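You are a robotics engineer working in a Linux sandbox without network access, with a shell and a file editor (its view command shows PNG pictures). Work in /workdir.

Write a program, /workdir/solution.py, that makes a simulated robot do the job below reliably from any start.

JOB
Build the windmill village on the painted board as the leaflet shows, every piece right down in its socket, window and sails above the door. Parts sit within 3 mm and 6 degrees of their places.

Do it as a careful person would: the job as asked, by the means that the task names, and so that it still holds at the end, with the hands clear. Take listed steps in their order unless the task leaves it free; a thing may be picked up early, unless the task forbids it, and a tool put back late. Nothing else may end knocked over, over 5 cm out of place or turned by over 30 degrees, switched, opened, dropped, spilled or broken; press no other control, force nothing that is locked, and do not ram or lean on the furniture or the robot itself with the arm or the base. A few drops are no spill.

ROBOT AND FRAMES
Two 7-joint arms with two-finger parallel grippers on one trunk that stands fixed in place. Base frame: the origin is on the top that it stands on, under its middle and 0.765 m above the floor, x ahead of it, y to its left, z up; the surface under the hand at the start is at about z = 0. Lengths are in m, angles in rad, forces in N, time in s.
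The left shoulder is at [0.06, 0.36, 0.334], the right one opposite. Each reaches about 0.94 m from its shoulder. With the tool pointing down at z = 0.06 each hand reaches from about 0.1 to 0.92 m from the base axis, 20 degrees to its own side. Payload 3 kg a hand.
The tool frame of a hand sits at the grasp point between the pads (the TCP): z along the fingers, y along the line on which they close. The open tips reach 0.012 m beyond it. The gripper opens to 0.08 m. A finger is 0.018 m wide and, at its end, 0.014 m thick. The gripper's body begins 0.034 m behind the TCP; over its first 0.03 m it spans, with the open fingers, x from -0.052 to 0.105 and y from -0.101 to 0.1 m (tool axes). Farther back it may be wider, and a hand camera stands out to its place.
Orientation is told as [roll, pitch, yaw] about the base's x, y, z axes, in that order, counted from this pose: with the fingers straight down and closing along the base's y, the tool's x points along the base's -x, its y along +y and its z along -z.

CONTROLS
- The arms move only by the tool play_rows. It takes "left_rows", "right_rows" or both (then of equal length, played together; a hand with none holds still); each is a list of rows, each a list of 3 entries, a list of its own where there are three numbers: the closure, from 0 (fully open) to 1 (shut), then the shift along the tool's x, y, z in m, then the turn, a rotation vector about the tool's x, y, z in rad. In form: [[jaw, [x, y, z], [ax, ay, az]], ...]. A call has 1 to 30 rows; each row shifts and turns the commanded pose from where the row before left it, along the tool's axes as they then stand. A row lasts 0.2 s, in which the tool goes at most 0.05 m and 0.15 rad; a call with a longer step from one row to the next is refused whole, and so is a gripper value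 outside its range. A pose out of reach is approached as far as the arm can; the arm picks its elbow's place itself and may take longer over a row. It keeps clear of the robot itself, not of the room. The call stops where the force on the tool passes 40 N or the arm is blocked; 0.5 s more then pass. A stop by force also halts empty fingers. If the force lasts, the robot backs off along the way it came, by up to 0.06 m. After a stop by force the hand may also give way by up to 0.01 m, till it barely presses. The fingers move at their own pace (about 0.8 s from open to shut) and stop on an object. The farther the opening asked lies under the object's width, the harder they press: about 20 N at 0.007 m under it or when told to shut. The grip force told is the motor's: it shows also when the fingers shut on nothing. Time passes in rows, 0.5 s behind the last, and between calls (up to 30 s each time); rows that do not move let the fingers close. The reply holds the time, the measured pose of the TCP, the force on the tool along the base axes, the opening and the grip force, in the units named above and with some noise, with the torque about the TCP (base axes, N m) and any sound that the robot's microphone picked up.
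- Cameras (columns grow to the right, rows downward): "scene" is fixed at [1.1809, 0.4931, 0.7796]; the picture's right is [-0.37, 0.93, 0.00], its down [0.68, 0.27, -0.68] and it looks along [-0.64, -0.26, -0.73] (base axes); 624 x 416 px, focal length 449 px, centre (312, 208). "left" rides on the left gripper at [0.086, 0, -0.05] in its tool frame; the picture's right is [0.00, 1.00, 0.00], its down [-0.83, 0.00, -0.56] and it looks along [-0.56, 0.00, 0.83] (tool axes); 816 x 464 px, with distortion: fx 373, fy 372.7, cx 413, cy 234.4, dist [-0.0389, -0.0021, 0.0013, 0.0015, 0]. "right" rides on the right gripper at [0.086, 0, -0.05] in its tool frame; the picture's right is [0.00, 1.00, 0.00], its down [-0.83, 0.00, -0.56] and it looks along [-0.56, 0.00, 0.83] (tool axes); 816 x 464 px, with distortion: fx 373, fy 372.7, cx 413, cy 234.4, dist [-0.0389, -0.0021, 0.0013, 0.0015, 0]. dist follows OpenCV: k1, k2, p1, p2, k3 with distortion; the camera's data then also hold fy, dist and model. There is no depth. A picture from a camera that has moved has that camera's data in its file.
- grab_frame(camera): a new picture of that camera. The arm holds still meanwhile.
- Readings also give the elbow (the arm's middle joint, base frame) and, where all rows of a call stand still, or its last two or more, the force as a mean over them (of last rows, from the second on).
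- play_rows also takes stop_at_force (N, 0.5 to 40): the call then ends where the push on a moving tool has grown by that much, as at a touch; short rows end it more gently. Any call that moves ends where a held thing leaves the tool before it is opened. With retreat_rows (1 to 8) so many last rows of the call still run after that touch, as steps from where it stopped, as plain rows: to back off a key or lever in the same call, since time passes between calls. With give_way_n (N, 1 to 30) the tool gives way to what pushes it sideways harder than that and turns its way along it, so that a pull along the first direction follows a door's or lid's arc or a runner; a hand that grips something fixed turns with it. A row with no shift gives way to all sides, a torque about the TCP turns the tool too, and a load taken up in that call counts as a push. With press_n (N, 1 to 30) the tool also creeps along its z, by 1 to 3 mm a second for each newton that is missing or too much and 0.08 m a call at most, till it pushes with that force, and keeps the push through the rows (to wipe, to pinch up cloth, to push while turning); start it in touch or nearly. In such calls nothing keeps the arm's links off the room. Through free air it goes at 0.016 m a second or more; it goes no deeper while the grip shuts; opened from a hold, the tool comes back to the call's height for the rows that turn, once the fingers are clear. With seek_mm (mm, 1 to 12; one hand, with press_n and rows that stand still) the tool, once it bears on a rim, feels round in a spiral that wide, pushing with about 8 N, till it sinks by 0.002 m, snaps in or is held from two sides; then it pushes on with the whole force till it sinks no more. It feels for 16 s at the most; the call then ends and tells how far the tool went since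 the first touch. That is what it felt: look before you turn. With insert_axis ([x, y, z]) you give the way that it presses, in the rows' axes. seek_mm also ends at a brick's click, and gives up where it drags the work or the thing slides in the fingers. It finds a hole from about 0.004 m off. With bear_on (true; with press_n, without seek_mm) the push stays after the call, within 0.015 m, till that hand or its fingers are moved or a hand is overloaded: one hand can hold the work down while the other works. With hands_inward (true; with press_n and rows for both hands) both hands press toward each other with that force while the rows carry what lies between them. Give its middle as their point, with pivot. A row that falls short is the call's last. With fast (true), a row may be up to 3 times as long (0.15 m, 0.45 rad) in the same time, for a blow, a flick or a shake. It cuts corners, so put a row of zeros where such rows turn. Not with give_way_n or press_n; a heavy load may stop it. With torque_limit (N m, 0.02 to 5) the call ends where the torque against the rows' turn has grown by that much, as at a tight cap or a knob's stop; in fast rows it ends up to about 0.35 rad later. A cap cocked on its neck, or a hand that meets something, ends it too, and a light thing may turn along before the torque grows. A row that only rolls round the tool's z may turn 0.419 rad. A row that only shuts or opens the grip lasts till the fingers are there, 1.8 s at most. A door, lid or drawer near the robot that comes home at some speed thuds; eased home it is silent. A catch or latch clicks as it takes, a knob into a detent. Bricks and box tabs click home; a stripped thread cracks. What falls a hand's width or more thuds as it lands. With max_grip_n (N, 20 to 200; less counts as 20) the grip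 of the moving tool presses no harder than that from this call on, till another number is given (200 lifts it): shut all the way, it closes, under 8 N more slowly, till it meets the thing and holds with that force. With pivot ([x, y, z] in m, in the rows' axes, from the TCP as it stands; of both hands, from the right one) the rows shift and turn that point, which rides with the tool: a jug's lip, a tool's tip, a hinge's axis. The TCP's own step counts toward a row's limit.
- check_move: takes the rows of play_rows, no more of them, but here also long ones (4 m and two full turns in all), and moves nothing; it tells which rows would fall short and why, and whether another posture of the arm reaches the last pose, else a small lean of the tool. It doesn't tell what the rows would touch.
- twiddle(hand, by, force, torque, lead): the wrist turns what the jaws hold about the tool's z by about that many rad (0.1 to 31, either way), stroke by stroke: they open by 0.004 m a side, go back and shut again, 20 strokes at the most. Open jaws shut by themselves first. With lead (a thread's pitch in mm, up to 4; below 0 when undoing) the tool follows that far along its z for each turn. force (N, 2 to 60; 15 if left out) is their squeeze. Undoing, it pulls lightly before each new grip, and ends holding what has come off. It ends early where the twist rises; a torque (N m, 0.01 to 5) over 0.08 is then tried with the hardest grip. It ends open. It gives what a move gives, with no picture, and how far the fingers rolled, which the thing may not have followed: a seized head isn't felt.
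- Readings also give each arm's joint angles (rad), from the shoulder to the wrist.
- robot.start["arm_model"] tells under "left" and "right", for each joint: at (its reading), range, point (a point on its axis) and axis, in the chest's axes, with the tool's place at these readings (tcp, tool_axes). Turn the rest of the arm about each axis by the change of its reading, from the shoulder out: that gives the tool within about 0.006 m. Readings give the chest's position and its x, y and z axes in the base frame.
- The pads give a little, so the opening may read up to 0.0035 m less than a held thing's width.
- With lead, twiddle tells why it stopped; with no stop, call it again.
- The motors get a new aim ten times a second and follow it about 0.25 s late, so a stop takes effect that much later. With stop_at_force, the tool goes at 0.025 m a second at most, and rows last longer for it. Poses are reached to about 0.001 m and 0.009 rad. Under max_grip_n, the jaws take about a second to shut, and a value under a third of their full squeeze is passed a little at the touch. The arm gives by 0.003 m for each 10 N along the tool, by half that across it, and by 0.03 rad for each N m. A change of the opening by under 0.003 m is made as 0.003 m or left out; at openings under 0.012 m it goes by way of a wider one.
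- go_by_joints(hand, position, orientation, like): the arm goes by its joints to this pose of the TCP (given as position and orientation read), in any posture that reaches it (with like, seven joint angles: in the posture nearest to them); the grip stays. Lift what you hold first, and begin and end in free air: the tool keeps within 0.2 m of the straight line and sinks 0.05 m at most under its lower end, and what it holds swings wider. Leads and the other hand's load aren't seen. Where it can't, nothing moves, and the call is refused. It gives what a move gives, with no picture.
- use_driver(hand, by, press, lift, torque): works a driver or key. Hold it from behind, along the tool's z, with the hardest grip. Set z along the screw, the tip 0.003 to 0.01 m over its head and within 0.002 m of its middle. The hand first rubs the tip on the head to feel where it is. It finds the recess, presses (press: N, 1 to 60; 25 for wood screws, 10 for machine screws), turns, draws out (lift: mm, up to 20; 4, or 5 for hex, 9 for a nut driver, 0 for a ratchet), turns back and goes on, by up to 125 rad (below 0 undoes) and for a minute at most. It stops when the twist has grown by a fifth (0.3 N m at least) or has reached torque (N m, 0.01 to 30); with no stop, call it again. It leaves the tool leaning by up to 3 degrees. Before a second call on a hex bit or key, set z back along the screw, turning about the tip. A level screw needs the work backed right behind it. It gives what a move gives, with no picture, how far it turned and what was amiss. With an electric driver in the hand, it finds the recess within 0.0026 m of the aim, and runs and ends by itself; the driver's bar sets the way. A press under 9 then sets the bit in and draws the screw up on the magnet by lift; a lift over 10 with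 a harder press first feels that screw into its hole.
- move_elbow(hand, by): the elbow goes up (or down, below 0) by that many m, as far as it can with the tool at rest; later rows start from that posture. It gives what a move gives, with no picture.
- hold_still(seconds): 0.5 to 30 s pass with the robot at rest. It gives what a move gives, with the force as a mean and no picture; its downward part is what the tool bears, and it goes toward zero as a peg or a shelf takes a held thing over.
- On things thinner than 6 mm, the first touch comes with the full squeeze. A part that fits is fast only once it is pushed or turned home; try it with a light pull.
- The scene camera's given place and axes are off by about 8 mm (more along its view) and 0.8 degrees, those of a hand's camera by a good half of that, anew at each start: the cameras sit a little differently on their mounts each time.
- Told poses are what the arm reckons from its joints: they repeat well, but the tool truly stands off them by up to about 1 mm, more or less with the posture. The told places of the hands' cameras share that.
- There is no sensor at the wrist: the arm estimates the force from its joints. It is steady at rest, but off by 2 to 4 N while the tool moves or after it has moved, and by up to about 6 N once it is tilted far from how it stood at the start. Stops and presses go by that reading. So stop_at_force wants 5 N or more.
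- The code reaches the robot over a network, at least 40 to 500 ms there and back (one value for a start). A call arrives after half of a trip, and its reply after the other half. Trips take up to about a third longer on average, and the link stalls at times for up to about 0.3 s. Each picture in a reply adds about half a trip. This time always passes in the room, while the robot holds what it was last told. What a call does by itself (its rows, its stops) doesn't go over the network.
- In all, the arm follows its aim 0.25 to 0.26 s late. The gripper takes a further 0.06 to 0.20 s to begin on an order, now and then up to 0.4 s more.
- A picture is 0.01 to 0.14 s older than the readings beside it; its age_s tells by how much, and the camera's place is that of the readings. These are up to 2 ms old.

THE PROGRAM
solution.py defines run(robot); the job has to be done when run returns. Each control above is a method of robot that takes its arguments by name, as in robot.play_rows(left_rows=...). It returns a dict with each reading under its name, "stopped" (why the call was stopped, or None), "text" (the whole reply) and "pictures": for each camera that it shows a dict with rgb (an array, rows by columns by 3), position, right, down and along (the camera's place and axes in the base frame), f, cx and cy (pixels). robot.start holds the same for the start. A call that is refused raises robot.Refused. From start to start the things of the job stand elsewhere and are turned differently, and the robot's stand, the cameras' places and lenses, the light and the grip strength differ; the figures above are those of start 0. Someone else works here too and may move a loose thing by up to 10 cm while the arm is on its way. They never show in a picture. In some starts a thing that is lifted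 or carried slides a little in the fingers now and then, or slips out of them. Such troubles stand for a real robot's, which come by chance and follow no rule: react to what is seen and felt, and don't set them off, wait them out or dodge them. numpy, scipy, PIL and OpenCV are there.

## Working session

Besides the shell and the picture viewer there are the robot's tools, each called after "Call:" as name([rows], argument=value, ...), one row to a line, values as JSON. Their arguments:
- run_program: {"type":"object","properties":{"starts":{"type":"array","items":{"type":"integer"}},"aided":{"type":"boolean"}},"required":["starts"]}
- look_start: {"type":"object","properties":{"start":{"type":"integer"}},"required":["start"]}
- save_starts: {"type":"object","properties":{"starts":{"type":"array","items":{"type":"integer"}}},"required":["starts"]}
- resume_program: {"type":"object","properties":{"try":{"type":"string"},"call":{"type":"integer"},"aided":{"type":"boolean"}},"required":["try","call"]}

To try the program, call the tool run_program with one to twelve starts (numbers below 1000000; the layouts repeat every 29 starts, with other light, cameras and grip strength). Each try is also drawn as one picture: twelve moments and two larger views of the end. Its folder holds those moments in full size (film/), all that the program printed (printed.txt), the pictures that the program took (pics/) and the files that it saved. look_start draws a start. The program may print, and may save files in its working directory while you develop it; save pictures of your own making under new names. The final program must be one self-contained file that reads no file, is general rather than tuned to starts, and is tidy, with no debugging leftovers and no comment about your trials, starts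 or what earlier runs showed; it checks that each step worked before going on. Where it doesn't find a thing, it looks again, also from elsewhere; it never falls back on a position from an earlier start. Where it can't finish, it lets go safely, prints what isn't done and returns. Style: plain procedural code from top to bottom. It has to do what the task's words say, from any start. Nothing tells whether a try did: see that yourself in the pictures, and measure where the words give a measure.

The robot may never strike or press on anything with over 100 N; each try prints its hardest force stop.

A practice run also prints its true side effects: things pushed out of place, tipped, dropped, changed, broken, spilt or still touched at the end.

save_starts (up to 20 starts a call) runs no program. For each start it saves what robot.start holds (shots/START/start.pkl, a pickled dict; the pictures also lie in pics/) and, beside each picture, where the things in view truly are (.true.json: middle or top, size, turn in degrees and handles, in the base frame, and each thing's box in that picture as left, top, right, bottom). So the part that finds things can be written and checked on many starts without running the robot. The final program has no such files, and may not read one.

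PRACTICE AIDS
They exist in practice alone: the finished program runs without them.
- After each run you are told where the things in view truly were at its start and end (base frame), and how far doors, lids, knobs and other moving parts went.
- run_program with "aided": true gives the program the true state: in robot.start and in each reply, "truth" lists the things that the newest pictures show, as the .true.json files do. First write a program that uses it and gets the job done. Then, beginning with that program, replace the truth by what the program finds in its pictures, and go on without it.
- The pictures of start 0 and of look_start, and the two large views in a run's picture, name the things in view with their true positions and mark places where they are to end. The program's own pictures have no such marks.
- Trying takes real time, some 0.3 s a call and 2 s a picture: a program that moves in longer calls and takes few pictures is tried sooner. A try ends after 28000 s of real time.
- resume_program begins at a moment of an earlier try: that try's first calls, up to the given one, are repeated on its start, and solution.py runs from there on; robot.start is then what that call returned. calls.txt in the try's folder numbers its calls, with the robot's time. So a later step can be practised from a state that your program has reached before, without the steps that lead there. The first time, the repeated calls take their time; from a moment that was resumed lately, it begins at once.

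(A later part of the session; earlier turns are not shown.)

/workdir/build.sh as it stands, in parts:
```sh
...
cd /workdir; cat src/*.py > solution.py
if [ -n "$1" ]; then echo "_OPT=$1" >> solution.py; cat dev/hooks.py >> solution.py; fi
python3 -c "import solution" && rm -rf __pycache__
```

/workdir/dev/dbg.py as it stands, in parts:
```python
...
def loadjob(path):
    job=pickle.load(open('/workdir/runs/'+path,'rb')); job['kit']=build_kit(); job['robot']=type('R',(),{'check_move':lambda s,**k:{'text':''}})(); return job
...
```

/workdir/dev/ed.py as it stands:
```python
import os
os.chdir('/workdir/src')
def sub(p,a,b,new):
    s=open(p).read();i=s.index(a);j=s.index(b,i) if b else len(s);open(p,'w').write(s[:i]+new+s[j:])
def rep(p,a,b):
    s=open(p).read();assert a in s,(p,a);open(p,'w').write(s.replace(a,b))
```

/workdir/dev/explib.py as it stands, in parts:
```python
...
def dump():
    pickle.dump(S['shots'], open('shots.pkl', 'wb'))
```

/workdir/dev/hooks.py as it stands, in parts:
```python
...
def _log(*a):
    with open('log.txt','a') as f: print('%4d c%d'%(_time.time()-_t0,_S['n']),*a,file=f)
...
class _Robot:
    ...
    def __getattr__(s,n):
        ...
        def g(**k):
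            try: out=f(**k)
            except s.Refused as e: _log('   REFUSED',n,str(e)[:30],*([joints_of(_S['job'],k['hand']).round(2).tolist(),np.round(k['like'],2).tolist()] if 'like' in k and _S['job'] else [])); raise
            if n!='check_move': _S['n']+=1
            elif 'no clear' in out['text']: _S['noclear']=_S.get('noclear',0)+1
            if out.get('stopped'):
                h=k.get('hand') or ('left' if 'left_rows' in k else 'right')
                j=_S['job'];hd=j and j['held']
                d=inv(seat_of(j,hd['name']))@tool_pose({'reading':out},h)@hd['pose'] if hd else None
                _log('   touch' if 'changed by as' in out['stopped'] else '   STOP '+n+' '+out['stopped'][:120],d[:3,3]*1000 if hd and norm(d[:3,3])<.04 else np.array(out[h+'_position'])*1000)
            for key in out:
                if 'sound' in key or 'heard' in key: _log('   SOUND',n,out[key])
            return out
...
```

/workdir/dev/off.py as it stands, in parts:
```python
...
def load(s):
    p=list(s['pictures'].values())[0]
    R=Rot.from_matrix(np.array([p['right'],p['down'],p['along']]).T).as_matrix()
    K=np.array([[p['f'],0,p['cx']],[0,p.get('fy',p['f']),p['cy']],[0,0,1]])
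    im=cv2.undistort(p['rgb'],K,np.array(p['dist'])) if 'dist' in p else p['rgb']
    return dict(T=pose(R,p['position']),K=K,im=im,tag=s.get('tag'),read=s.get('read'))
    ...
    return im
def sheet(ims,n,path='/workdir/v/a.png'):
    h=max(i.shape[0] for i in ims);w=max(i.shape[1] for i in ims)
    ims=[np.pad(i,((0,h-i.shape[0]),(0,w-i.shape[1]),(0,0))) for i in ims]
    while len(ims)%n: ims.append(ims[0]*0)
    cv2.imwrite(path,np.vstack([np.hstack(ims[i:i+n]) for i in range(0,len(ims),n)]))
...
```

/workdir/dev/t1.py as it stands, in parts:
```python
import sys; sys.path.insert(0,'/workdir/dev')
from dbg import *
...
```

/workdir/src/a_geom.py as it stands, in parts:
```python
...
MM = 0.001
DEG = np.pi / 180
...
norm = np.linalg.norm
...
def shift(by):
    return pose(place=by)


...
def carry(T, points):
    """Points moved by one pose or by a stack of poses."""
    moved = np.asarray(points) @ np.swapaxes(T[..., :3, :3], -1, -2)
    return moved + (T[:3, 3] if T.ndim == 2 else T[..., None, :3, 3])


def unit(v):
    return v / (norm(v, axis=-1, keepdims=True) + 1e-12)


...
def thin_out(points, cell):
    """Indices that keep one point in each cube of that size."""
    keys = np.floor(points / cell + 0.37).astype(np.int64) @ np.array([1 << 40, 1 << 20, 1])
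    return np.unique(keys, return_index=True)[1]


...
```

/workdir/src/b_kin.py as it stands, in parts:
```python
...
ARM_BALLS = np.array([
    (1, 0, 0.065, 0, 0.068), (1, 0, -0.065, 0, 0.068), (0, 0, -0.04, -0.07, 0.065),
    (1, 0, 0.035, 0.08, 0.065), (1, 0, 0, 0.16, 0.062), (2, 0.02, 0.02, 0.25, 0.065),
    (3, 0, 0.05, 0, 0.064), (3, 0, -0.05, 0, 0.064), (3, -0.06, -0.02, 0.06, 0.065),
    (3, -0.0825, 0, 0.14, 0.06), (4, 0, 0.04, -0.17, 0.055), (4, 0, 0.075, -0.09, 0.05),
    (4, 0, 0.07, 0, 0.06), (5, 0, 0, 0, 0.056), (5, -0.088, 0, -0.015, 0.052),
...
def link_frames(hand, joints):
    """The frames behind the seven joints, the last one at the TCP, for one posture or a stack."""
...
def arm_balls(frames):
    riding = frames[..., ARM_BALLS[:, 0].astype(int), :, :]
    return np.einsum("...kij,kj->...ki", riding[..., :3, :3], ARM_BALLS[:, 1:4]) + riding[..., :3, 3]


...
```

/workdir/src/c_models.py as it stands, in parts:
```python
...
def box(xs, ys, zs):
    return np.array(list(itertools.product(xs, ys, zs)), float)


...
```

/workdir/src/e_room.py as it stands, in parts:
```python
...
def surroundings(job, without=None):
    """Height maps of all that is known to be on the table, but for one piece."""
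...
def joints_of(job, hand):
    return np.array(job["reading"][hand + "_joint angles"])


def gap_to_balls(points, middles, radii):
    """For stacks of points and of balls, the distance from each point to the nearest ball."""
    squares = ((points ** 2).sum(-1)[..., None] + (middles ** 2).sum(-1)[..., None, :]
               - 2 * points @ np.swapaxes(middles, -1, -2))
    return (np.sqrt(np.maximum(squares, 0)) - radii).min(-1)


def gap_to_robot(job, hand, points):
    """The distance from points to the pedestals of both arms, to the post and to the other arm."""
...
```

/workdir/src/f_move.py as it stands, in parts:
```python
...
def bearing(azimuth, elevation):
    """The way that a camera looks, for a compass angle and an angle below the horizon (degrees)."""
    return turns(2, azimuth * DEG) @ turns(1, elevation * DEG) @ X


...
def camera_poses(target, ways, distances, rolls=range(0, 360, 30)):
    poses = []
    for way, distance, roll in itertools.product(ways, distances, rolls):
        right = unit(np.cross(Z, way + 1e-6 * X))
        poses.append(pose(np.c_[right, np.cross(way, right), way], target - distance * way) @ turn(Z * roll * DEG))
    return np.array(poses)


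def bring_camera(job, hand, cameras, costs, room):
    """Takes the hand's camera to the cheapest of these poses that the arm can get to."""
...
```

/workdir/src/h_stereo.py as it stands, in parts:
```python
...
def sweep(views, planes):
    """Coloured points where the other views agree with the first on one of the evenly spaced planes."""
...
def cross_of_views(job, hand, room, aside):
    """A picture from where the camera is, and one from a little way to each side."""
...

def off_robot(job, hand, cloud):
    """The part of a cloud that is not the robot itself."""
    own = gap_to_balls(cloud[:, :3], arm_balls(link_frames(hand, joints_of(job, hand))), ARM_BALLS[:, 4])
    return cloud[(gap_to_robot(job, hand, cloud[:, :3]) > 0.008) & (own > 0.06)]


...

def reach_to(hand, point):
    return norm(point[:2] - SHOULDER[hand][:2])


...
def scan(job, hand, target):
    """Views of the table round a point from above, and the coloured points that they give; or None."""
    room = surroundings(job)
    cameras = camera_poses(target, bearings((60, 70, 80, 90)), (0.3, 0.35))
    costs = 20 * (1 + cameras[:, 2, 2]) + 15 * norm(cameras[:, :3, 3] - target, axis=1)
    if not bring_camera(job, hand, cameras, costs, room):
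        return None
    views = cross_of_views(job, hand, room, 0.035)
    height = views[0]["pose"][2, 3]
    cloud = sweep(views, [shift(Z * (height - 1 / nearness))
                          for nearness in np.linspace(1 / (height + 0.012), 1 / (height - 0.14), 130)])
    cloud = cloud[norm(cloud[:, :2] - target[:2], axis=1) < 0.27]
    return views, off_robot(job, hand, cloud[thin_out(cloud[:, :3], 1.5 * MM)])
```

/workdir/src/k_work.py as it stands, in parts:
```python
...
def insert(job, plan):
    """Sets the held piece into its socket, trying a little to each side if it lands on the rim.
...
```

```bash
cd /workdir && awk '{c=substr($2,2)+0} c>=707 && c<=1513' runs/020_start65/log.txt | cut -c1-190; ls runs/020_start65/ runs/020_start65/pics | head -70 | tr '\n' ' '
```

```text
1167 c707  look r short cypress True 0.81 2 mid [ 529.1 -255.8   53. ] tilt 0  err 0.5 0.4 0.2
1167 c707 == olive tree
1186 c718  look r olive tree False 0.35 3 mid [528.8 115.1  34.5] tilt 7  
1288 c767 recognise 3 scans; missing ['well roof']
1336 c782  look r olive tree True 0.76 3 mid [440.5 143.   32.7] tilt 164  
1362 c782   plan r rest [432.2 139.7] t82 w 8 at [0. 0. 9.] tilts 40 45
1440 c820  look r olive tree False 0.46 3 mid [405.1 125.3  21.8] tilt 82  
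1529 c870 recognise 3 scans; missing ['well roof']
1553 c880  look r olive tree True 0.77 2 mid [412.7 132.3  16.1] tilt 67  
1578 c880   plan r rest [397.1 209.3] t68 w 49 at [ 8.4  0.  49.9] tilts 33 30
1629 c910  look r olive tree True 0.75 2 mid [379.3 185.3  16.2] tilt 67  
1653 c910   plan r rest [408.5 197.9] t68 w 49 at [ 0.  0. 51.] tilts 30 30
1709 c938  look r olive tree True 0.78 2 mid [380.2 185.2  15.9] tilt 67  
1734 c938   plan r rest [397.1 209.3] t68 w 49 at [ 3.   0.  50.6] tilts 31 30
1782 c962 TIME LIMIT
1782 c962 GAVE UP olive tree
1782 c962 == sail cross
1808 c975  look l sail cross False 0.49 3 mid [719.9 259.9  18.9] tilt 13  
1883 c1020 recognise 3 scans; missing ['well roof']
1900 c1026  look l sail cross True 0.76 2 mid [725.4 264.8  20.2] tilt 22  
1905 c1026   plan l rest [ 770.4 -106.1] t0 w 16 at [-2.3 -2.3 48.9] tilts 1 23
1952 c1059  look r sail cross True 0.82 2 mid [ 770.5 -108.3   20.6] tilt 0  
1952 c1059   plan r sail cross w 16 at [-2.3 -0.6 42.8] tilts 52 31
1965 c1071    held False 0.39 0.48 d 0.7 -0.1 -2.0 4.8 -3.3 -1.7 w 14.8
1983 c1081    held True 0.51 0.81 d -0.2 0.6 2.3 7.6 3.5 -6.1 w 14.8
2005 c1099    roof -0.5 score 0.62
2010 c1102    roof -0.2 score 0.64
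2014 c1105    roof -1.0 score 0.61
2019 c1108    roof -0.7 score 0.63
2024 c1111    release at -0.1 -0.3 -0.2 -0.0 -0.6 -90.0
2043 c1123  look r sail cross True 0.82 3 mid [ 585.3 -195.1  132.2] tilt 83  err 0.5 -1.0 16.2
2043 c1123   plan r sail cross w 16 at [-2.5 -0.7 42.5] tilts 23 25
2061 c1136    held True 0.45 0.53 d -2.4 -0.2 0.6 2.0 -1.4 -1.0 w 14.8
2072 c1142    held True 0.50 0.58 d 1.0 0.0 -0.7 4.9 0.7 -4.0 w 14.8
2081 c1149    held True 0.60 0.64 d -1.7 0.5 4.5 4.5 1.8 -2.3 w 14.8
2087 c1154    held True 0.66 0.82 d 2.6 0.5 -4.0 1.6 -1.1 0.2 w 14.8
2105 c1168    roof 0.4 score 0.59
2111 c1171    roof -1.2 score 0.55
2117 c1174    roof -0.3 score 0.54
2122 c1177    roof -0.1 score 0.56
2127 c1180    release at -0.6 -0.2 0.2 0.2 -0.2 -90.0
2145 c1191  look r sail cross False 0.60 3 mid [ 586.8 -190.3  128.9] tilt 83  err 0.7 0.2 0.2
2212 c1236 recognise 3 scans; missing ['sail cross', 'well roof']
2384 c1351 TIME LIMIT
2384 c1351 GAVE UP sail cross
2384 c1351 == stone well
2399 c1362  look r stone well True 0.86 2 mid [ 707.1 -431.4   23.8] tilt 0  
2401 c1362   plan r stone well w 34 at [ 1.1 -2.  33.5] tilts 22 23
2455 c1401    touch [ 0.5 -0.6  0. ]
2459 c1403    release at 0.2 0.7 -0.3 -0.3 0.1 -14.8
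2474 c1413  look r stone well True 0.87 2 mid [ 642.  -232.7   25.6] tilt 0  err 0.6 -0.3 0.1
2474 c1413 == well roof
2540 c1458 recognise 3 scans; missing ['sail cross']
2554 c1465  look r well roof True 0.85 2 mid [ 666.7 -410.1   38.6] tilt 152  
2555 c1465   plan r rest [ 753.3 -151. ] t82 w 58 at [-0.  12.2 55.8] tilts 17 52
2564 c1468    STOP go_by_joints stopped (right hand): the force on the tool passed its limit at 72 N (the readings are from after the stop); the command [ 620.4 -227.3  168.8]
2582 c1484   LAY FAILED
2608 c1500  look r well roof True 0.84 2 mid [302.3 219.9  10.3] tilt 77  
2615 c1500   plan r rest [459.3 117.1] t15 w 58 at [ 0.7  9.1 62.7] tilts 55 22
2620 c1501   TRAVEL FAILED
2623 c1501   NO PLAN right well roof
2623 c1501   approach False refused 1 no-clear 0
2643 c1512  look l well roof True 0.86 2 mid [301.9 220.   10.6] tilt 77  
2679 c1512   plan l rest [750.3 -86.5] t0 w 58 at [ 0.  11.7 64.8] tilts 40 38
2688 c1513   TRAVEL FAILED
2691 c1513   NO PLAN left well roof
2691 c1513   approach False refused 1 no-clear 0
runs/020_start65/: calls.txt film film.png job1351.pkl job1413.pkl job1765.pkl job1831.pkl job1912.pkl job1924.pkl job1931.pkl job1940.pkl job1947.pkl job1955.pkl job1962.pkl job1970.pkl job34.pkl job381.pkl job432.pkl job475.pkl job528.pkl job707.pkl job962.pkl log.txt noplan1501.pkl noplan1513.pkl noplan1569.pkl noplan1581.pkl noplan1637.pkl noplan1648.pkl noplan1704.pkl noplan1715.pkl noplan534.pkl noplan545.pkl ov pics printed.txt scan1020.pkl scan1236.pkl scan1458.pkl scan1558.pkl scan1626.pkl scan1693.pkl scan1760.pkl scan225.pkl scan283.pkl scan338.pkl scan595.pkl scan767.pkl scan870.pkl solution.py  runs/020_start65/pics: 000_left.json 000_left.png 000_right.json 000_right.png 000_scene.json 000_scene.png 008_left.json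 008_left.png 011_left.json 011_left.png 015_left.json 015_left.png 018_left.json 018_left.png 022_left.json 022_left.png 027_left.json 
```

View /workdir/runs/020_start65/film.png

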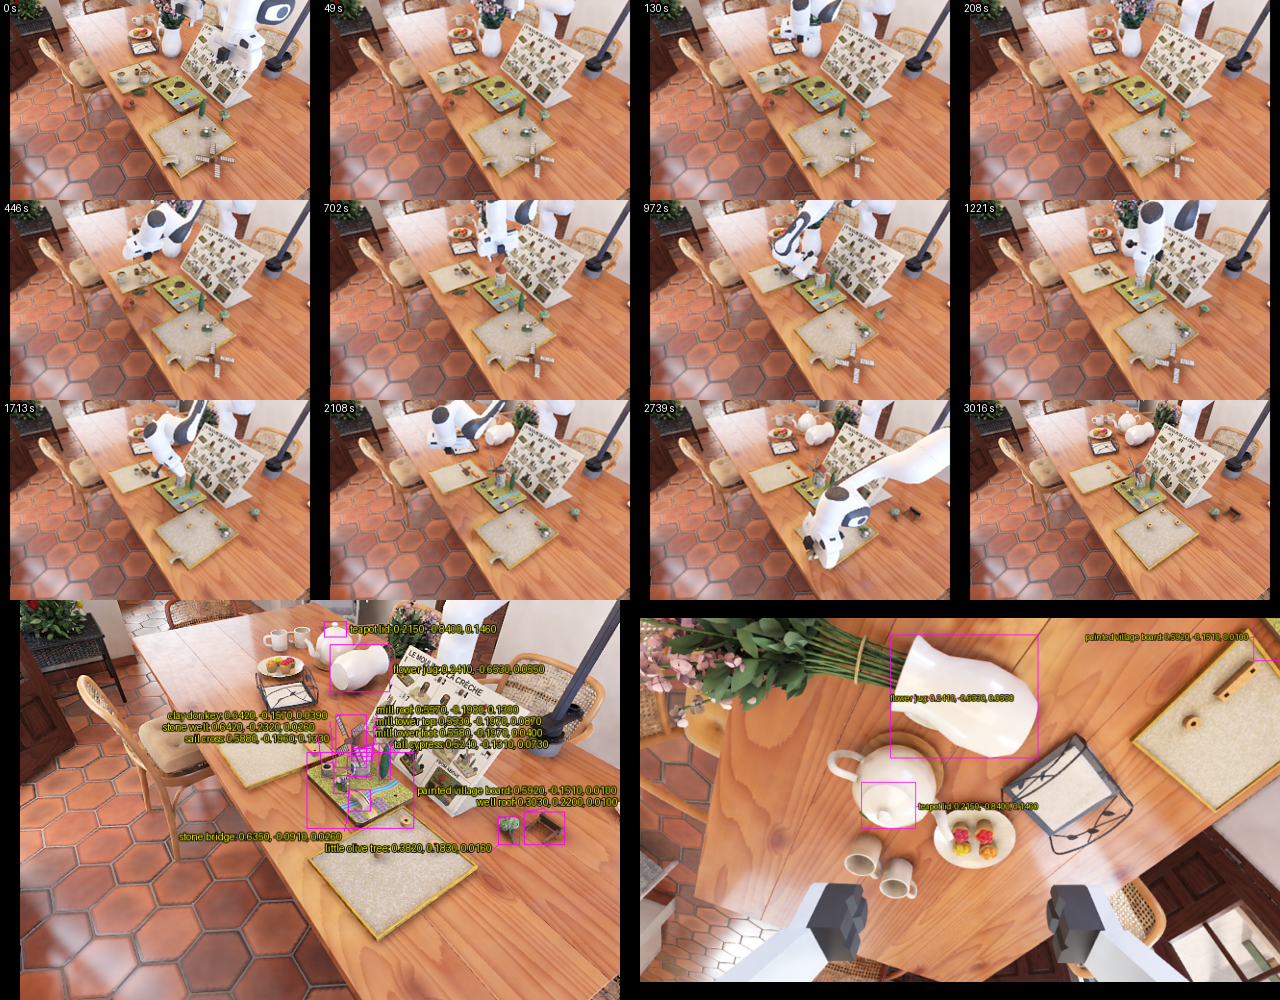

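```bash
cd /workdir && python3 - <<'EOF'
p='dev/hooks.py';s=open(p).read()
s=s.replace("""            if n!='check_move': _S['n']+=1
""","""            if n=='go_by_joints' and _S['job']:
                q0,q1,q2=joints_of(_S['job'],k['hand']),np.array(k['like']),np.array(out[k['hand']+'_joint angles'])
                with open('swings.txt','a') as f_: print(_S['n'],int(k['hand']=='right'),*np.r_[q0,q1,q2,out['time_s']-_S['job']['reading']['time_s']].round(3),file=f_)
                if abs(q1-q2).max()>.3: _log('   ASTRAY',q0.round(2).tolist(),q1.round(2).tolist(),q2.round(2).tolist())
            if n!='check_move': _S['n']+=1
""")
s=s.replace("""                j=_S['job'];hd=j and j['held']
""","""                j=_S['job'];hd=j and j['held']
                if j and 'changed by as' not in out['stopped']: _pickle.dump({k:v for k,v in j.items() if k not in('robot','kit')},open('stop%d.pkl'%_S['n'],'wb'))
""")
open(p,'w').write(s)
EOF
sed -n '1430,1440p' runs/020_start65/calls.txt; grep -vc "check_move" runs/020_start65/calls.txt; grep -c "" runs/020_start65/calls.txt; awk '{print $4}' runs/020_start65/calls.txt | sort | uniq -c; ls runs/020_start65/pics | grep -E "^14[0-4]" | grep png | tr '\n' ' '
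```

```text
1430 2109.4 s grab_frame
1431 2110.7 s go_by_joints
1432 2111.8 s hold_still
1433 2112.0 s grab_frame
1434 2113.6 s go_by_joints
1435 2114.8 s hold_still
1436 2114.9 s grab_frame
1437 2116.5 s go_by_joints
1438 2117.6 s hold_still
1439 2117.8 s grab_frame
1440 2119.6 s go_by_joints
1980
2004
     24 check_move
    609 go_by_joints
    522 grab_frame
    522 hold_still
    327 play_rows
1402_right.png 1405_right.png 1411_left.png 1415_left.png 1418_left.png 1421_left.png 1424_left.png 1427_left.png 142_right.png 1430_left.png 1437_right.png 1442_right.png 1447_right.png 
```

```bash
cd /workdir && grep -n check_move runs/020_start65/calls.txt | tr '\n' ';' | cut -c1-700; echo; grep -n check_move runs/017_start0/calls.txt | head -3; head -3 runs/017_start0/calls.txt; awk '$2>1712 && $2<1716 || $2>2105 && $2<2110' runs/020_start65/calls.txt; ls runs/020_start65/pics/*.png | wc -l; cat runs/020_start65/pics/1402_right.json | head -c 600; ls runs/020_start65/film
```

```text
348:348 523.3 s check_move;401:401 600.5 s check_move;443:443 657.9 s check_move;488:488 722.7 s check_move;609:609 890.2 s check_move;639:639 926.5 s check_move;792:792 1166.1 s check_move;890:890 1343.5 s check_move;921:921 1404.7 s check_move;951:951 1470.5 s check_move;1040:1040 1611.7 s check_move;1073:1073 1658.7 s check_move;1139:1139 1735.6 s check_move;1378:1378 2047.3 s check_move;1485:1485 2189.3 s check_move;1500:1500 2204.8 s check_move;1501:1501 2205.0 s check_move;1518:1518 2233.7 s check_move;1531:1531 2265.6 s check_move;1532:1532 2276.4 s check_move;1533:1533 2278.6 s check_move;1801:1801 2724.5 s check_move;1863:1863 2804.3 s check_move;1893:1893 2847.8 s check_move;

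159:159 215.7 s check_move
215:215 282.7 s check_move
267:267 347.6 s check_move
1 4.5 s play_rows
2 6.3 s play_rows
3 8.1 s go_by_joints
1124 1713.1 s play_rows
1125 1714.7 s play_rows
1426 2105.3 s hold_still
1427 2105.4 s grab_frame
1428 2108.1 s go_by_joints
1429 2109.3 s hold_still
1430 2109.4 s grab_frame
525
{"position": [0.592, -0.1755, 0.3219], "right": [-0.863, 0.5052, 0.007], "down": [0.5052, 0.8629, -0.0082], "along": [-0.0102, -0.0035, -1.0], "f": 373.0, "cx": 413.0, "cy": 234.4, "fy": 372.7, "dist": [-0.0389, -0.0021, 0.0013, 0.0015, 0], "model": "radial", "age_s": 0.104}00_0s.png
01_49s.png
02_130s.png
03_208s.png
04_446s.png
05_702s.png
06_972s.png
07_1221s.png
08_1713s.png
09_2108s.png
10_2739s.png
11_3016s.png
```

```bash
cd /workdir && cat > dev/seen.py <<'EOF'
"""seen.py RUN lo hi x y z [n] : thumbnails of pictures that have the point in view"""
import sys; sys.path.insert(0,'/workdir/dev')
from dbg import *
run,lo,hi=sys.argv[1],int(sys.argv[2]),int(sys.argv[3]);p=np.array(list(map(float,sys.argv[4:7])));n=int(sys.argv[7]) if len(sys.argv)>7 else 12
fs=[]
for f in glob.glob(f'/workdir/runs/{run}/pics/*.json'):
    k=int(f.split('/')[-1].split('_')[0])
    if lo<=k<=hi:
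        j=json.load(open(f));d=p-j['position'];z=d@j['along']
        if z>0 and abs(d@j['right']/z)<1.05 and abs(d@j['down']/z)<.6: fs.append((k,f))
fs.sort();print([k for k,_ in fs]);fs=[fs[i] for i in np.unique(np.linspace(0,len(fs)-1,n).astype(int))]
w=3 if len(fs)>4 else 2; W=1200//w;H=W*464//816
ims=[cv2.putText(cv2.resize(cv2.imread(f[:-5]+'.png'),(W,H),interpolation=cv2.INTER_AREA),f.split('/')[-1][:-5],(3,15),0,.5,(0,255,0),2) for k,f in fs]
while len(ims)%w: ims.append(ims[0]*0)
cv2.imwrite('/workdir/v/a.png',np.vstack([np.hstack(ims[i:i+w]) for i in range(0,len(ims),w)]))
EOF
python3 dev/seen.py 020_start65 1100 1413 0.4 -0.53 0.05 9
cat > dev/cn.py <<'EOF'
import sys,pickle
for a in sys.argv[1:]:
    run=a.split('/')[0]; t=pickle.load(open('/workdir/runs/'+a+'.pkl','rb'))['reading']['time_s']
    L=[l.split() for l in open(f'/workdir/runs/{run}/calls.txt')]
    print(a,t,[' '.join(l) for l in L if abs(float(l[1])-t)<.35])
EOF
python3 dev/cn.py 020_start65/job1351 020_start65/job962
```

```text
[1150, 1156, 1159, 1165, 1171, 1174, 1177, 1180, 1183, 1186, 1192, 1199, 1205, 1210, 1213, 1219, 1231, 1238, 1242, 1245, 1248, 1251, 1254, 1257, 1262, 1339, 1348, 1351, 1357, 1360]
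020_start65/job1351 2021.5 ['1364 2021.5 s go_by_joints']
020_start65/job962 1496.2 ['972 1496.2 s go_by_joints']
```

View /workdir/v/a.png

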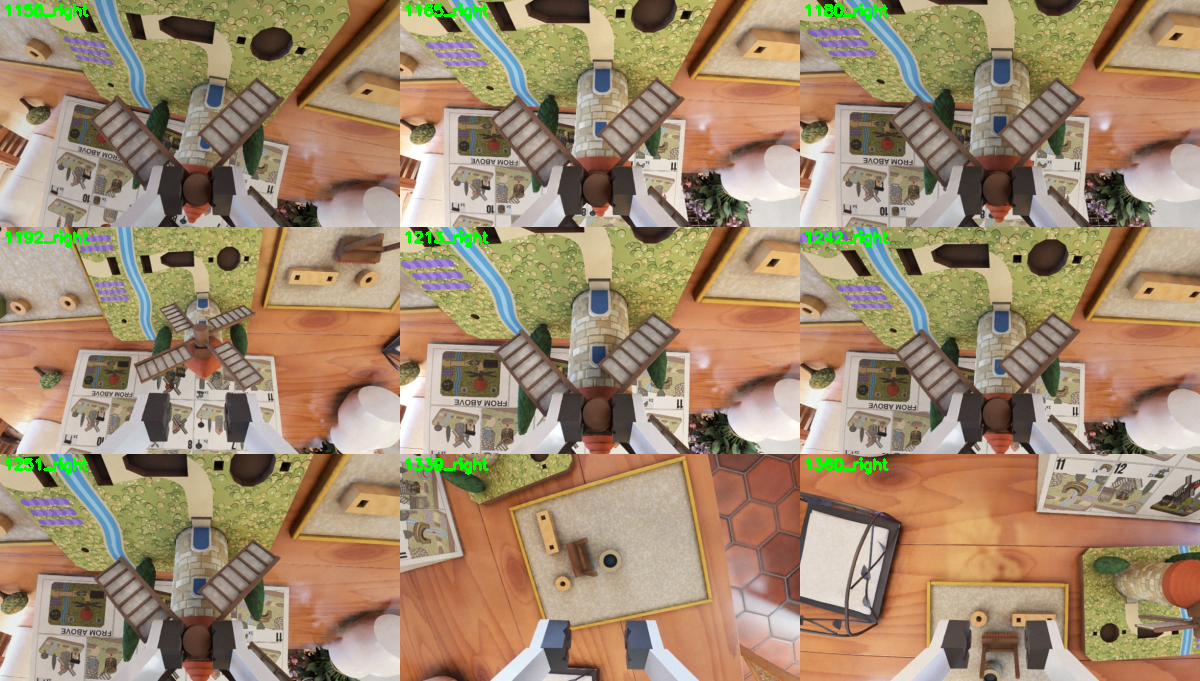

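```bash
cd /workdir && python3 dev/seen.py 020_start65 1255 1360 0.42 -0.5 0.02 6; python3 - <<'EOF'
import glob,json
import numpy as np
for k,f in sorted((int(f.split('/')[-1].split('_')[0]),f) for f in glob.glob('/workdir/runs/020_start65/pics/*.json')):
    if 1255<k<1362:
        j=json.load(open(f)); print(k,f[-9:-5],np.round(j['position'],2),np.round(j['along'],1),np.round(j['right'],1))
EOF
```

```text
[1257, 1262, 1302, 1308, 1311, 1314, 1332, 1335, 1339, 1342, 1345, 1348, 1351, 1354, 1357, 1360]
1257 ight [ 0.7  -0.19  0.15] [-0.8 -0.  -0.6] [ 0. -1. -0.]
1262 ight [ 0.72 -0.19  0.29] [-0.6 -0.  -0.8] [ 0. -1.  0.]
1265 ight [ 0.59 -0.37  0.25] [-0.   0.8 -0.6] [-1. -0.  0.]
1269 ight [ 0.45 -0.2   0.29] [ 0.6  0.  -0.8] [-0.  1.  0.]
1272 ight [ 0.64 -0.19  0.3 ] [ 0.  0. -1.] [0.9 0.5 0. ]
1275 ight [ 0.67 -0.18  0.3 ] [ 0.  0. -1.] [0.9 0.5 0. ]
1278 ight [ 0.66 -0.22  0.3 ] [ 0.  0. -1.] [0.9 0.5 0. ]
1281 ight [ 0.61 -0.21  0.3 ] [ 0.  0. -1.] [0.9 0.5 0. ]
1284 ight [ 0.62 -0.16  0.3 ] [ 0.  0. -1.] [0.9 0.5 0. ]
1287 ight [ 0.55 -0.14  0.3 ] [-0.  0. -1.] [0.5 0.9 0. ]
1290 ight [ 0.57 -0.11  0.3 ] [-0.  0. -1.] [0.5 0.9 0. ]
1293 ight [ 0.58 -0.16  0.3 ] [-0.  0. -1.] [0.5 0.9 0. ]
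1296 ight [ 0.53 -0.18  0.3 ] [-0.  0. -1.] [0.5 0.9 0. ]
1299 ight [ 0.52 -0.13  0.3 ] [-0.  0. -1.] [0.5 0.9 0. ]
1302 ight [ 0.55 -0.25  0.3 ] [-0.  0. -1.] [0.5 0.9 0. ]
1305 ight [ 0.57 -0.22  0.3 ] [-0.  0. -1.] [0.5 0.9 0. ]
1308 ight [ 0.58 -0.26  0.3 ] [-0.  0. -1.] [0.5 0.9 0. ]
1311 ight [ 0.53 -0.28  0.3 ] [-0.  0. -1.] [0.5 0.9 0. ]
1314 ight [ 0.52 -0.23  0.3 ] [-0.  0. -1.] [0.5 0.9 0. ]
1317 ight [ 0.82 -0.4   0.32] [ 0. -0. -1.] [ 0.9 -0.5  0. ]
1320 ight [ 0.85 -0.42  0.32] [ 0. -0. -1.] [ 0.9 -0.5  0. ]
1323 ight [ 0.8  -0.43  0.32] [ 0. -0. -1.] [ 0.9 -0.5  0. ]
1326 ight [ 0.79 -0.38  0.32] [ 0. -0. -1.] [ 0.9 -0.5  0. ]
1329 ight [ 0.84 -0.37  0.32] [ 0. -0. -1.] [ 0.9 -0.5  0. ]
1332 ight [ 0.73 -0.36  0.32] [-0.1 -0.1 -1. ] [ 1.  -0.3 -0.1]
1335 ight [ 0.77 -0.37  0.31] [-0.1 -0.1 -1. ] [ 1.  -0.3 -0.1]
1339 ight [ 0.73 -0.4   0.32] [-0.1 -0.1 -1. ] [ 1.  -0.3 -0.1]
1342 ight [ 0.7  -0.36  0.32] [-0.1 -0.1 -1. ] [ 1.  -0.3 -0.1]
1345 ight [ 0.74 -0.33  0.31] [-0.1 -0.1 -1. ] [ 1.  -0.3 -0.1]
1348 ight [ 0.56 -0.42  0.32] [-0.  0. -1.] [0. 1. 0.]
1351 ight [ 0.56 -0.38  0.32] [-0.  0. -1.] [0. 1. 0.]
1354 ight [ 0.6  -0.42  0.32] [-0.  0. -1.] [0. 1. 0.]
1357 ight [ 0.56 -0.45  0.32] [-0.  0. -1.] [0. 1. 0.]
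1360 ight [ 0.53 -0.42  0.32] [-0.  0. -1.] [0. 1. 0.]
```

View /workdir/v/a.png

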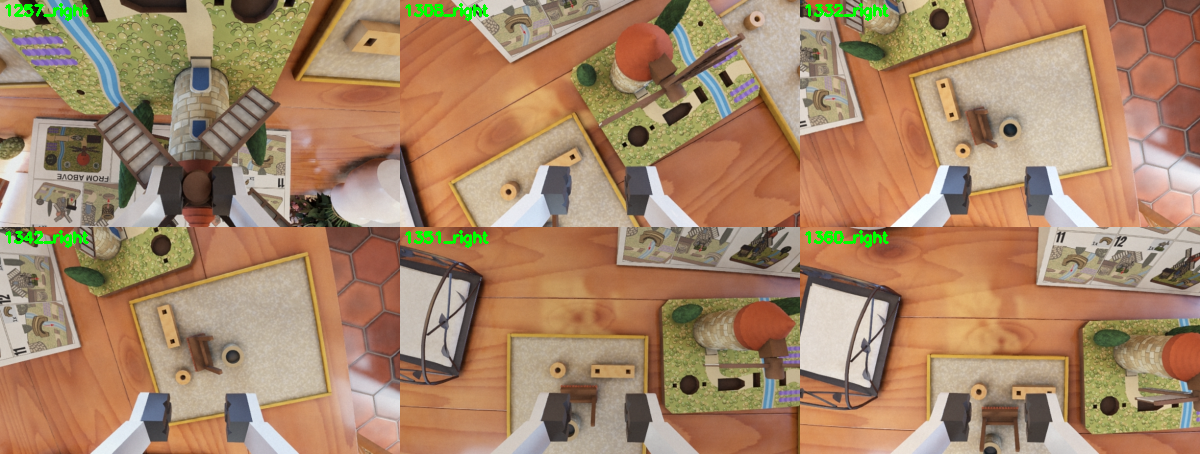

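```bash
cd /workdir && cat > dev/t1.py <<'EOF'
import sys; sys.path.insert(0,'/workdir/dev')
from dbg import *
out=[]
for f in ('020_start65/job962','019_start36/job458'):
    job=loadjob(f+'.pkl')
    im=np.full((500,1100,3),255,np.uint8)
    for Q,c in((job['hanging'],(255,0,0)),(job['tall'],(0,0,255))):
      for p in Q[::3]:
        cv2.circle(im,(int(p[0]*700),int(100-p[1]*500*1)),1,c,-1) if 0 else None
        cv2.circle(im,(int(p[0]*600),int(30-p[1]*600)),1,c,-1)
        cv2.circle(im,(int(1050+p[1]*700),int(490-p[2]*700)),1,c,-1)
    cv2.rectangle(im,(int((.381-.16)*600),int(30+(.526-.115)*600)),(int((.381+.16)*600),int(30+(.526+.115)*600)),(0,160,0))
    cv2.rectangle(im,(int(1050-(.526+.115)*700),490),(int(1050-(.526-.115)*700),int(490-.503*700)),(0,160,0))
    cv2.circle(im,(36,int(30+.36*600)),40,(0,0,0));out.append(im)
cv2.imwrite('/workdir/v/a.png',np.vstack(out))
EOF
python3 dev/t1.py
```

```text
(no output)
```

View /workdir/v/a.png

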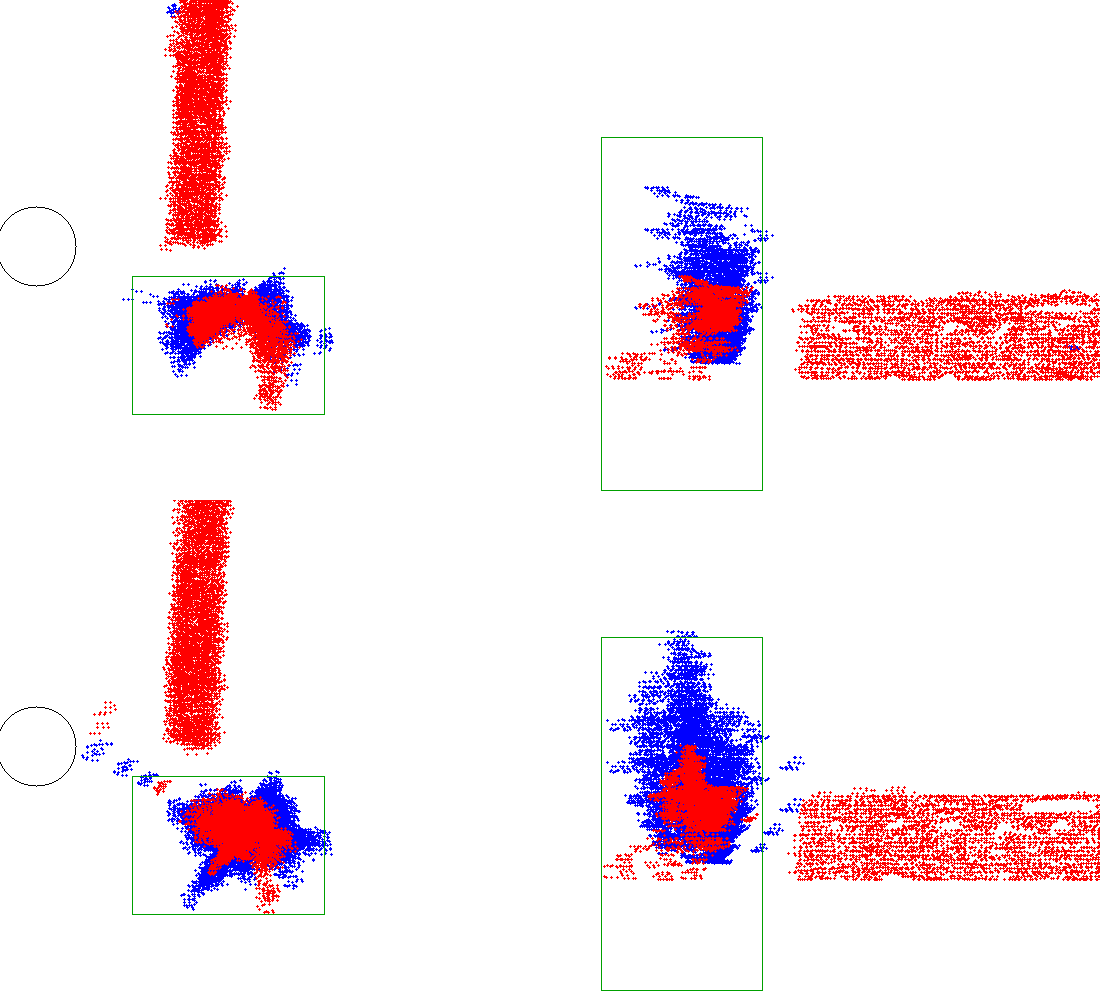

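```bash
cd /workdir && python3 - <<'EOF'
import sys; sys.path.insert(0,'/workdir/dev')
from ed import *
sub('h_stereo.py','def off_robot(','def reach_to','''def off_robot(job, hand, cloud, margin):
    """The part of a cloud that is not the robot itself."""
    own = gap_to_balls(cloud[:, :3], arm_balls(link_frames(hand, joints_of(job, hand))), ARM_BALLS[:, 4])
    return cloud[(gap_to_robot(job, hand, cloud[:, :3]) > margin) & (own > 0.06)]


def note_tall_things(job, points):
    """Keeps points of things that stand high over the table, thickened for safety.

    What is higher than the leaflet is taken to spread out from a narrower foot, as flowers do from a jug,
    and to go on behind the side that shows."""
    points = points[thin_out(points, 6 * MM)]
    points = points[cKDTree(points).query_ball_point(points, 0.02, return_length=True) > 7]
    points = (points[:, None] + box((-0.008, 0, 0.008), (-0.008, 0, 0.008), (0.008,))).reshape(-1, 3)
    job["tall"] = points = points[thin_out(points, 4 * MM)]
    if (points[:, 2] > 0.32).any():
        foot = np.r_[np.median(points[points[:, 2] > 0.32, :2], axis=0), 0.15]
        high = (points[:, 2] > 0.29) & (norm((points - foot)[:, :2], axis=1) < 0.2)
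        crown, behind = points[high], unit((foot - job["board"][:3, 3]) * (1, 1, 0))
        job["tall"] = np.vstack([points[~high], crown + 0.45 * (foot - crown)])
        job["hanging"] = np.vstack([crown + depth * behind for depth in np.arange(0, 0.13, 0.02)]
                                   + [crown + share * (foot - crown) - 0.06 * Z for share in (0, 0.2, 0.35)])


def look_around(job, hand):
    """From high over the board, maps what stands behind and beside it."""
    unknown = box(np.arange(0.2, 1.1, 0.01), np.arange(-0.7, 0.7, 0.01), (0.27,))
    room = surroundings(dict(job, tall=unknown))
    yaw = np.arctan2(job["board"][1, 0], job["board"][0, 0]) / DEG
    clouds = []
    for azimuth, elevation in ((130, 25), (75, 15), (35, 5)):
        ways = [bearing(yaw + azimuth + a, elevation + e) for a in (-8, 0, 8) for e in (0, 7)]
        eyes = carry(job["board"], box((0, 0.1), (-0.1, 0), (0.42, 0.47)))
        cameras = np.vstack([camera_poses(eye, ways, (0,)) for eye in eyes])
        if bring_camera(job, hand, cameras, 2 * np.maximum(0, cameras[:, 2, 1]), room):
            views = cross_of_views(job, hand, room, 0.03)
            cloud = sweep(views, [views[0]["pose"] @ shift(Z / nearness) for nearness in np.arange(0.1, 7, 0.06)])[:, :3]
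            near = norm(cloud[:, :2] - job["board"][:2, 3], axis=1) < 0.65
            clouds.append(off_robot(job, hand, cloud[near & (cloud[:, 2] > 0.15)], 0.04))
    if clouds:
        note_tall_things(job, np.vstack(clouds))
    return bool(clouds)


''')
rep('h_stereo.py','cloud[thin_out(cloud[:, :3], 1.5 * MM)])','cloud[thin_out(cloud[:, :3], 1.5 * MM)], 0.008)')
EOF
awk '{c=substr($2,2)+0} c>=563 && c<=700 || c>=1525 && c<=1580' runs/020_start59/log.txt | cut -c1-150; awk '{c=substr($2,2)+0} c>=575 && c<=660' runs/020_start51/log.txt | cut -c1-150; cat dev/ov.py; python3 dev/ov.py 020_start59 sail 560 660 16
```

```text
1027 c563  look l olive tree True 0.78 2 mid [453.3 132.9  43.5] tilt 1  err 1.3 0.0 1.3
1027 c563 == sail cross
1036 c569  look l sail cross True 0.82 2 mid [341.9 304.   28.8] tilt 0  
1038 c569   plan l sail cross w 16 at [-0.7  2.5 42.5] tilts 60 25
1051 c581    held False 0.46 0.48 d -0.0 -0.0 0.2 0.5 -1.2 -0.0 w 15.0
1062 c586    held False 0.47 0.51 d -0.2 0.0 -0.2 0.1 -0.5 -0.3 w 15.0
1062 c586   INSERT FAILED
1071 c589    held False 0.44 0.45 d -0.0 -0.2 0.1 0.7 -1.6 -0.5 w 15.0
1087 c599  look l sail cross True 0.84 2 mid [546.7 381.7  20.8] tilt 0  
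1087 c599   plan l sail cross w 16 at [-2.3 -0.6 42.8] tilts 53 32
1101 c611    held False 0.48 0.52 d -0.3 -0.1 0.2 0.7 -3.0 -0.6 w 14.9
1112 c616    held True 0.50 0.84 d -0.3 0.1 -0.3 9.5 2.8 -6.6 w 14.9
1126 c626    roof 0.7 score 0.63
1131 c629    roof -0.6 score 0.66
1137 c632    roof -0.5 score 0.66
1143 c635    roof 0.3 score 0.67
1150 c638    release at -0.1 0.3 -0.5 -0.0 -0.1 -89.9
1172 c650  look l sail cross False 0.53 3 mid [595.4 175.1 135.8] tilt 73  err 0.3 -0.5 0.1
1234 c695 recognise 3 scans; missing ['sail cross']
2616 c1531  look l tower foot True 0.79 2 mid [593.6 147.7  41.8] tilt 2  err 0.4 1.8 2.4
2616 c1531 == tower top
2627 c1538  look l tower top True 0.78 2 mid [593.6 142.5  85.5] tilt 2  err 1.1 -3.1 4.5
2627 c1538 GAVE UP tower top
2627 c1538 == mill roof
2636 c1544  look l mill roof True 0.77 2 mid [594.  145.  130.2] tilt 1  err 0.4 1.7 5.6
2637 c1544   plan l mill roof w 57 at [ 0.  -1.6 19.3] tilts 15 15
2665 c1559    held False 0.45 0.49 d 0.5 0.1 0.5 0.4 -0.1 0.6 w 56.3
2673 c1563    held False 0.51 0.51 d -0.0 0.3 -0.1 0.2 -0.5 0.1 w 56.3
2673 c1563   INSERT FAILED
2685 c1568    touch [550.  380.7  47.9]
2701 c1579  look l mill roof False 0.44 3 mid [549.5 386.8  54.8] tilt 6  
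 979 c575  look l olive tree True 0.76 2 mid [453.3 132.9  44.7] tilt 1  err 0.4 0.1 1.0
 979 c575 == sail cross
 989 c582  look l sail cross True 0.83 2 mid [280.1 419.6  29.5] tilt 0  
 991 c582   plan l sail cross w 16 at [-0.7  2.5 42.5] tilts 60 25
1007 c597    held False 0.44 0.51 d -0.2 0.0 1.2 2.8 -3.4 -3.0 w 14.8
1017 c602    held False 0.51 0.53 d 0.1 -0.1 -0.1 0.6 0.2 -0.5 w 14.8
1017 c602   INSERT FAILED
1024 c605    held False 0.46 0.46 d 0.2 0.1 0.2 0.7 0.2 -0.3 w 14.8
1029 c607    touch [545.2 388.2  40.5]
1039 c615  look l sail cross True 0.84 2 mid [543.9 382.4  20.5] tilt 26  
1040 c615   plan l sail cross w 16 at [ 0.  6. 47.] tilts 20 35
1065 c633    board True -1.3 1.0 0.2 0.1 0.1 0.0
1076 c640    roof 0.1 score 0.73
1080 c643    roof 0.4 score 0.72
1084 c646    roof 0.1 score 0.71
1089 c649    roof 0.1 score 0.68
1095 c652    release at -0.0 0.3 0.6 -0.3 0.0 -0.1
import sys,glob,cv2,os
sys.path.insert(0,'/workdir/dev')
from off import sheet
run,pat=sys.argv[1],sys.argv[2]; lo,hi=(int(v) for v in sys.argv[3:5]) if len(sys.argv)>4 else (0,99999)
fs=[f for f in sorted(glob.glob(f'/workdir/runs/{run}/ov/*{pat}*.jpg')) if lo<=int(os.path.basename(f)[:4])<=hi]
n=int(sys.argv[5]) if len(sys.argv)>5 else 20
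if len(fs)>n: fs=[fs[round(i*(len(fs)-1)/(n-1))] for i in range(n)]
sheet([cv2.imread(f) for f in fs],5)
```

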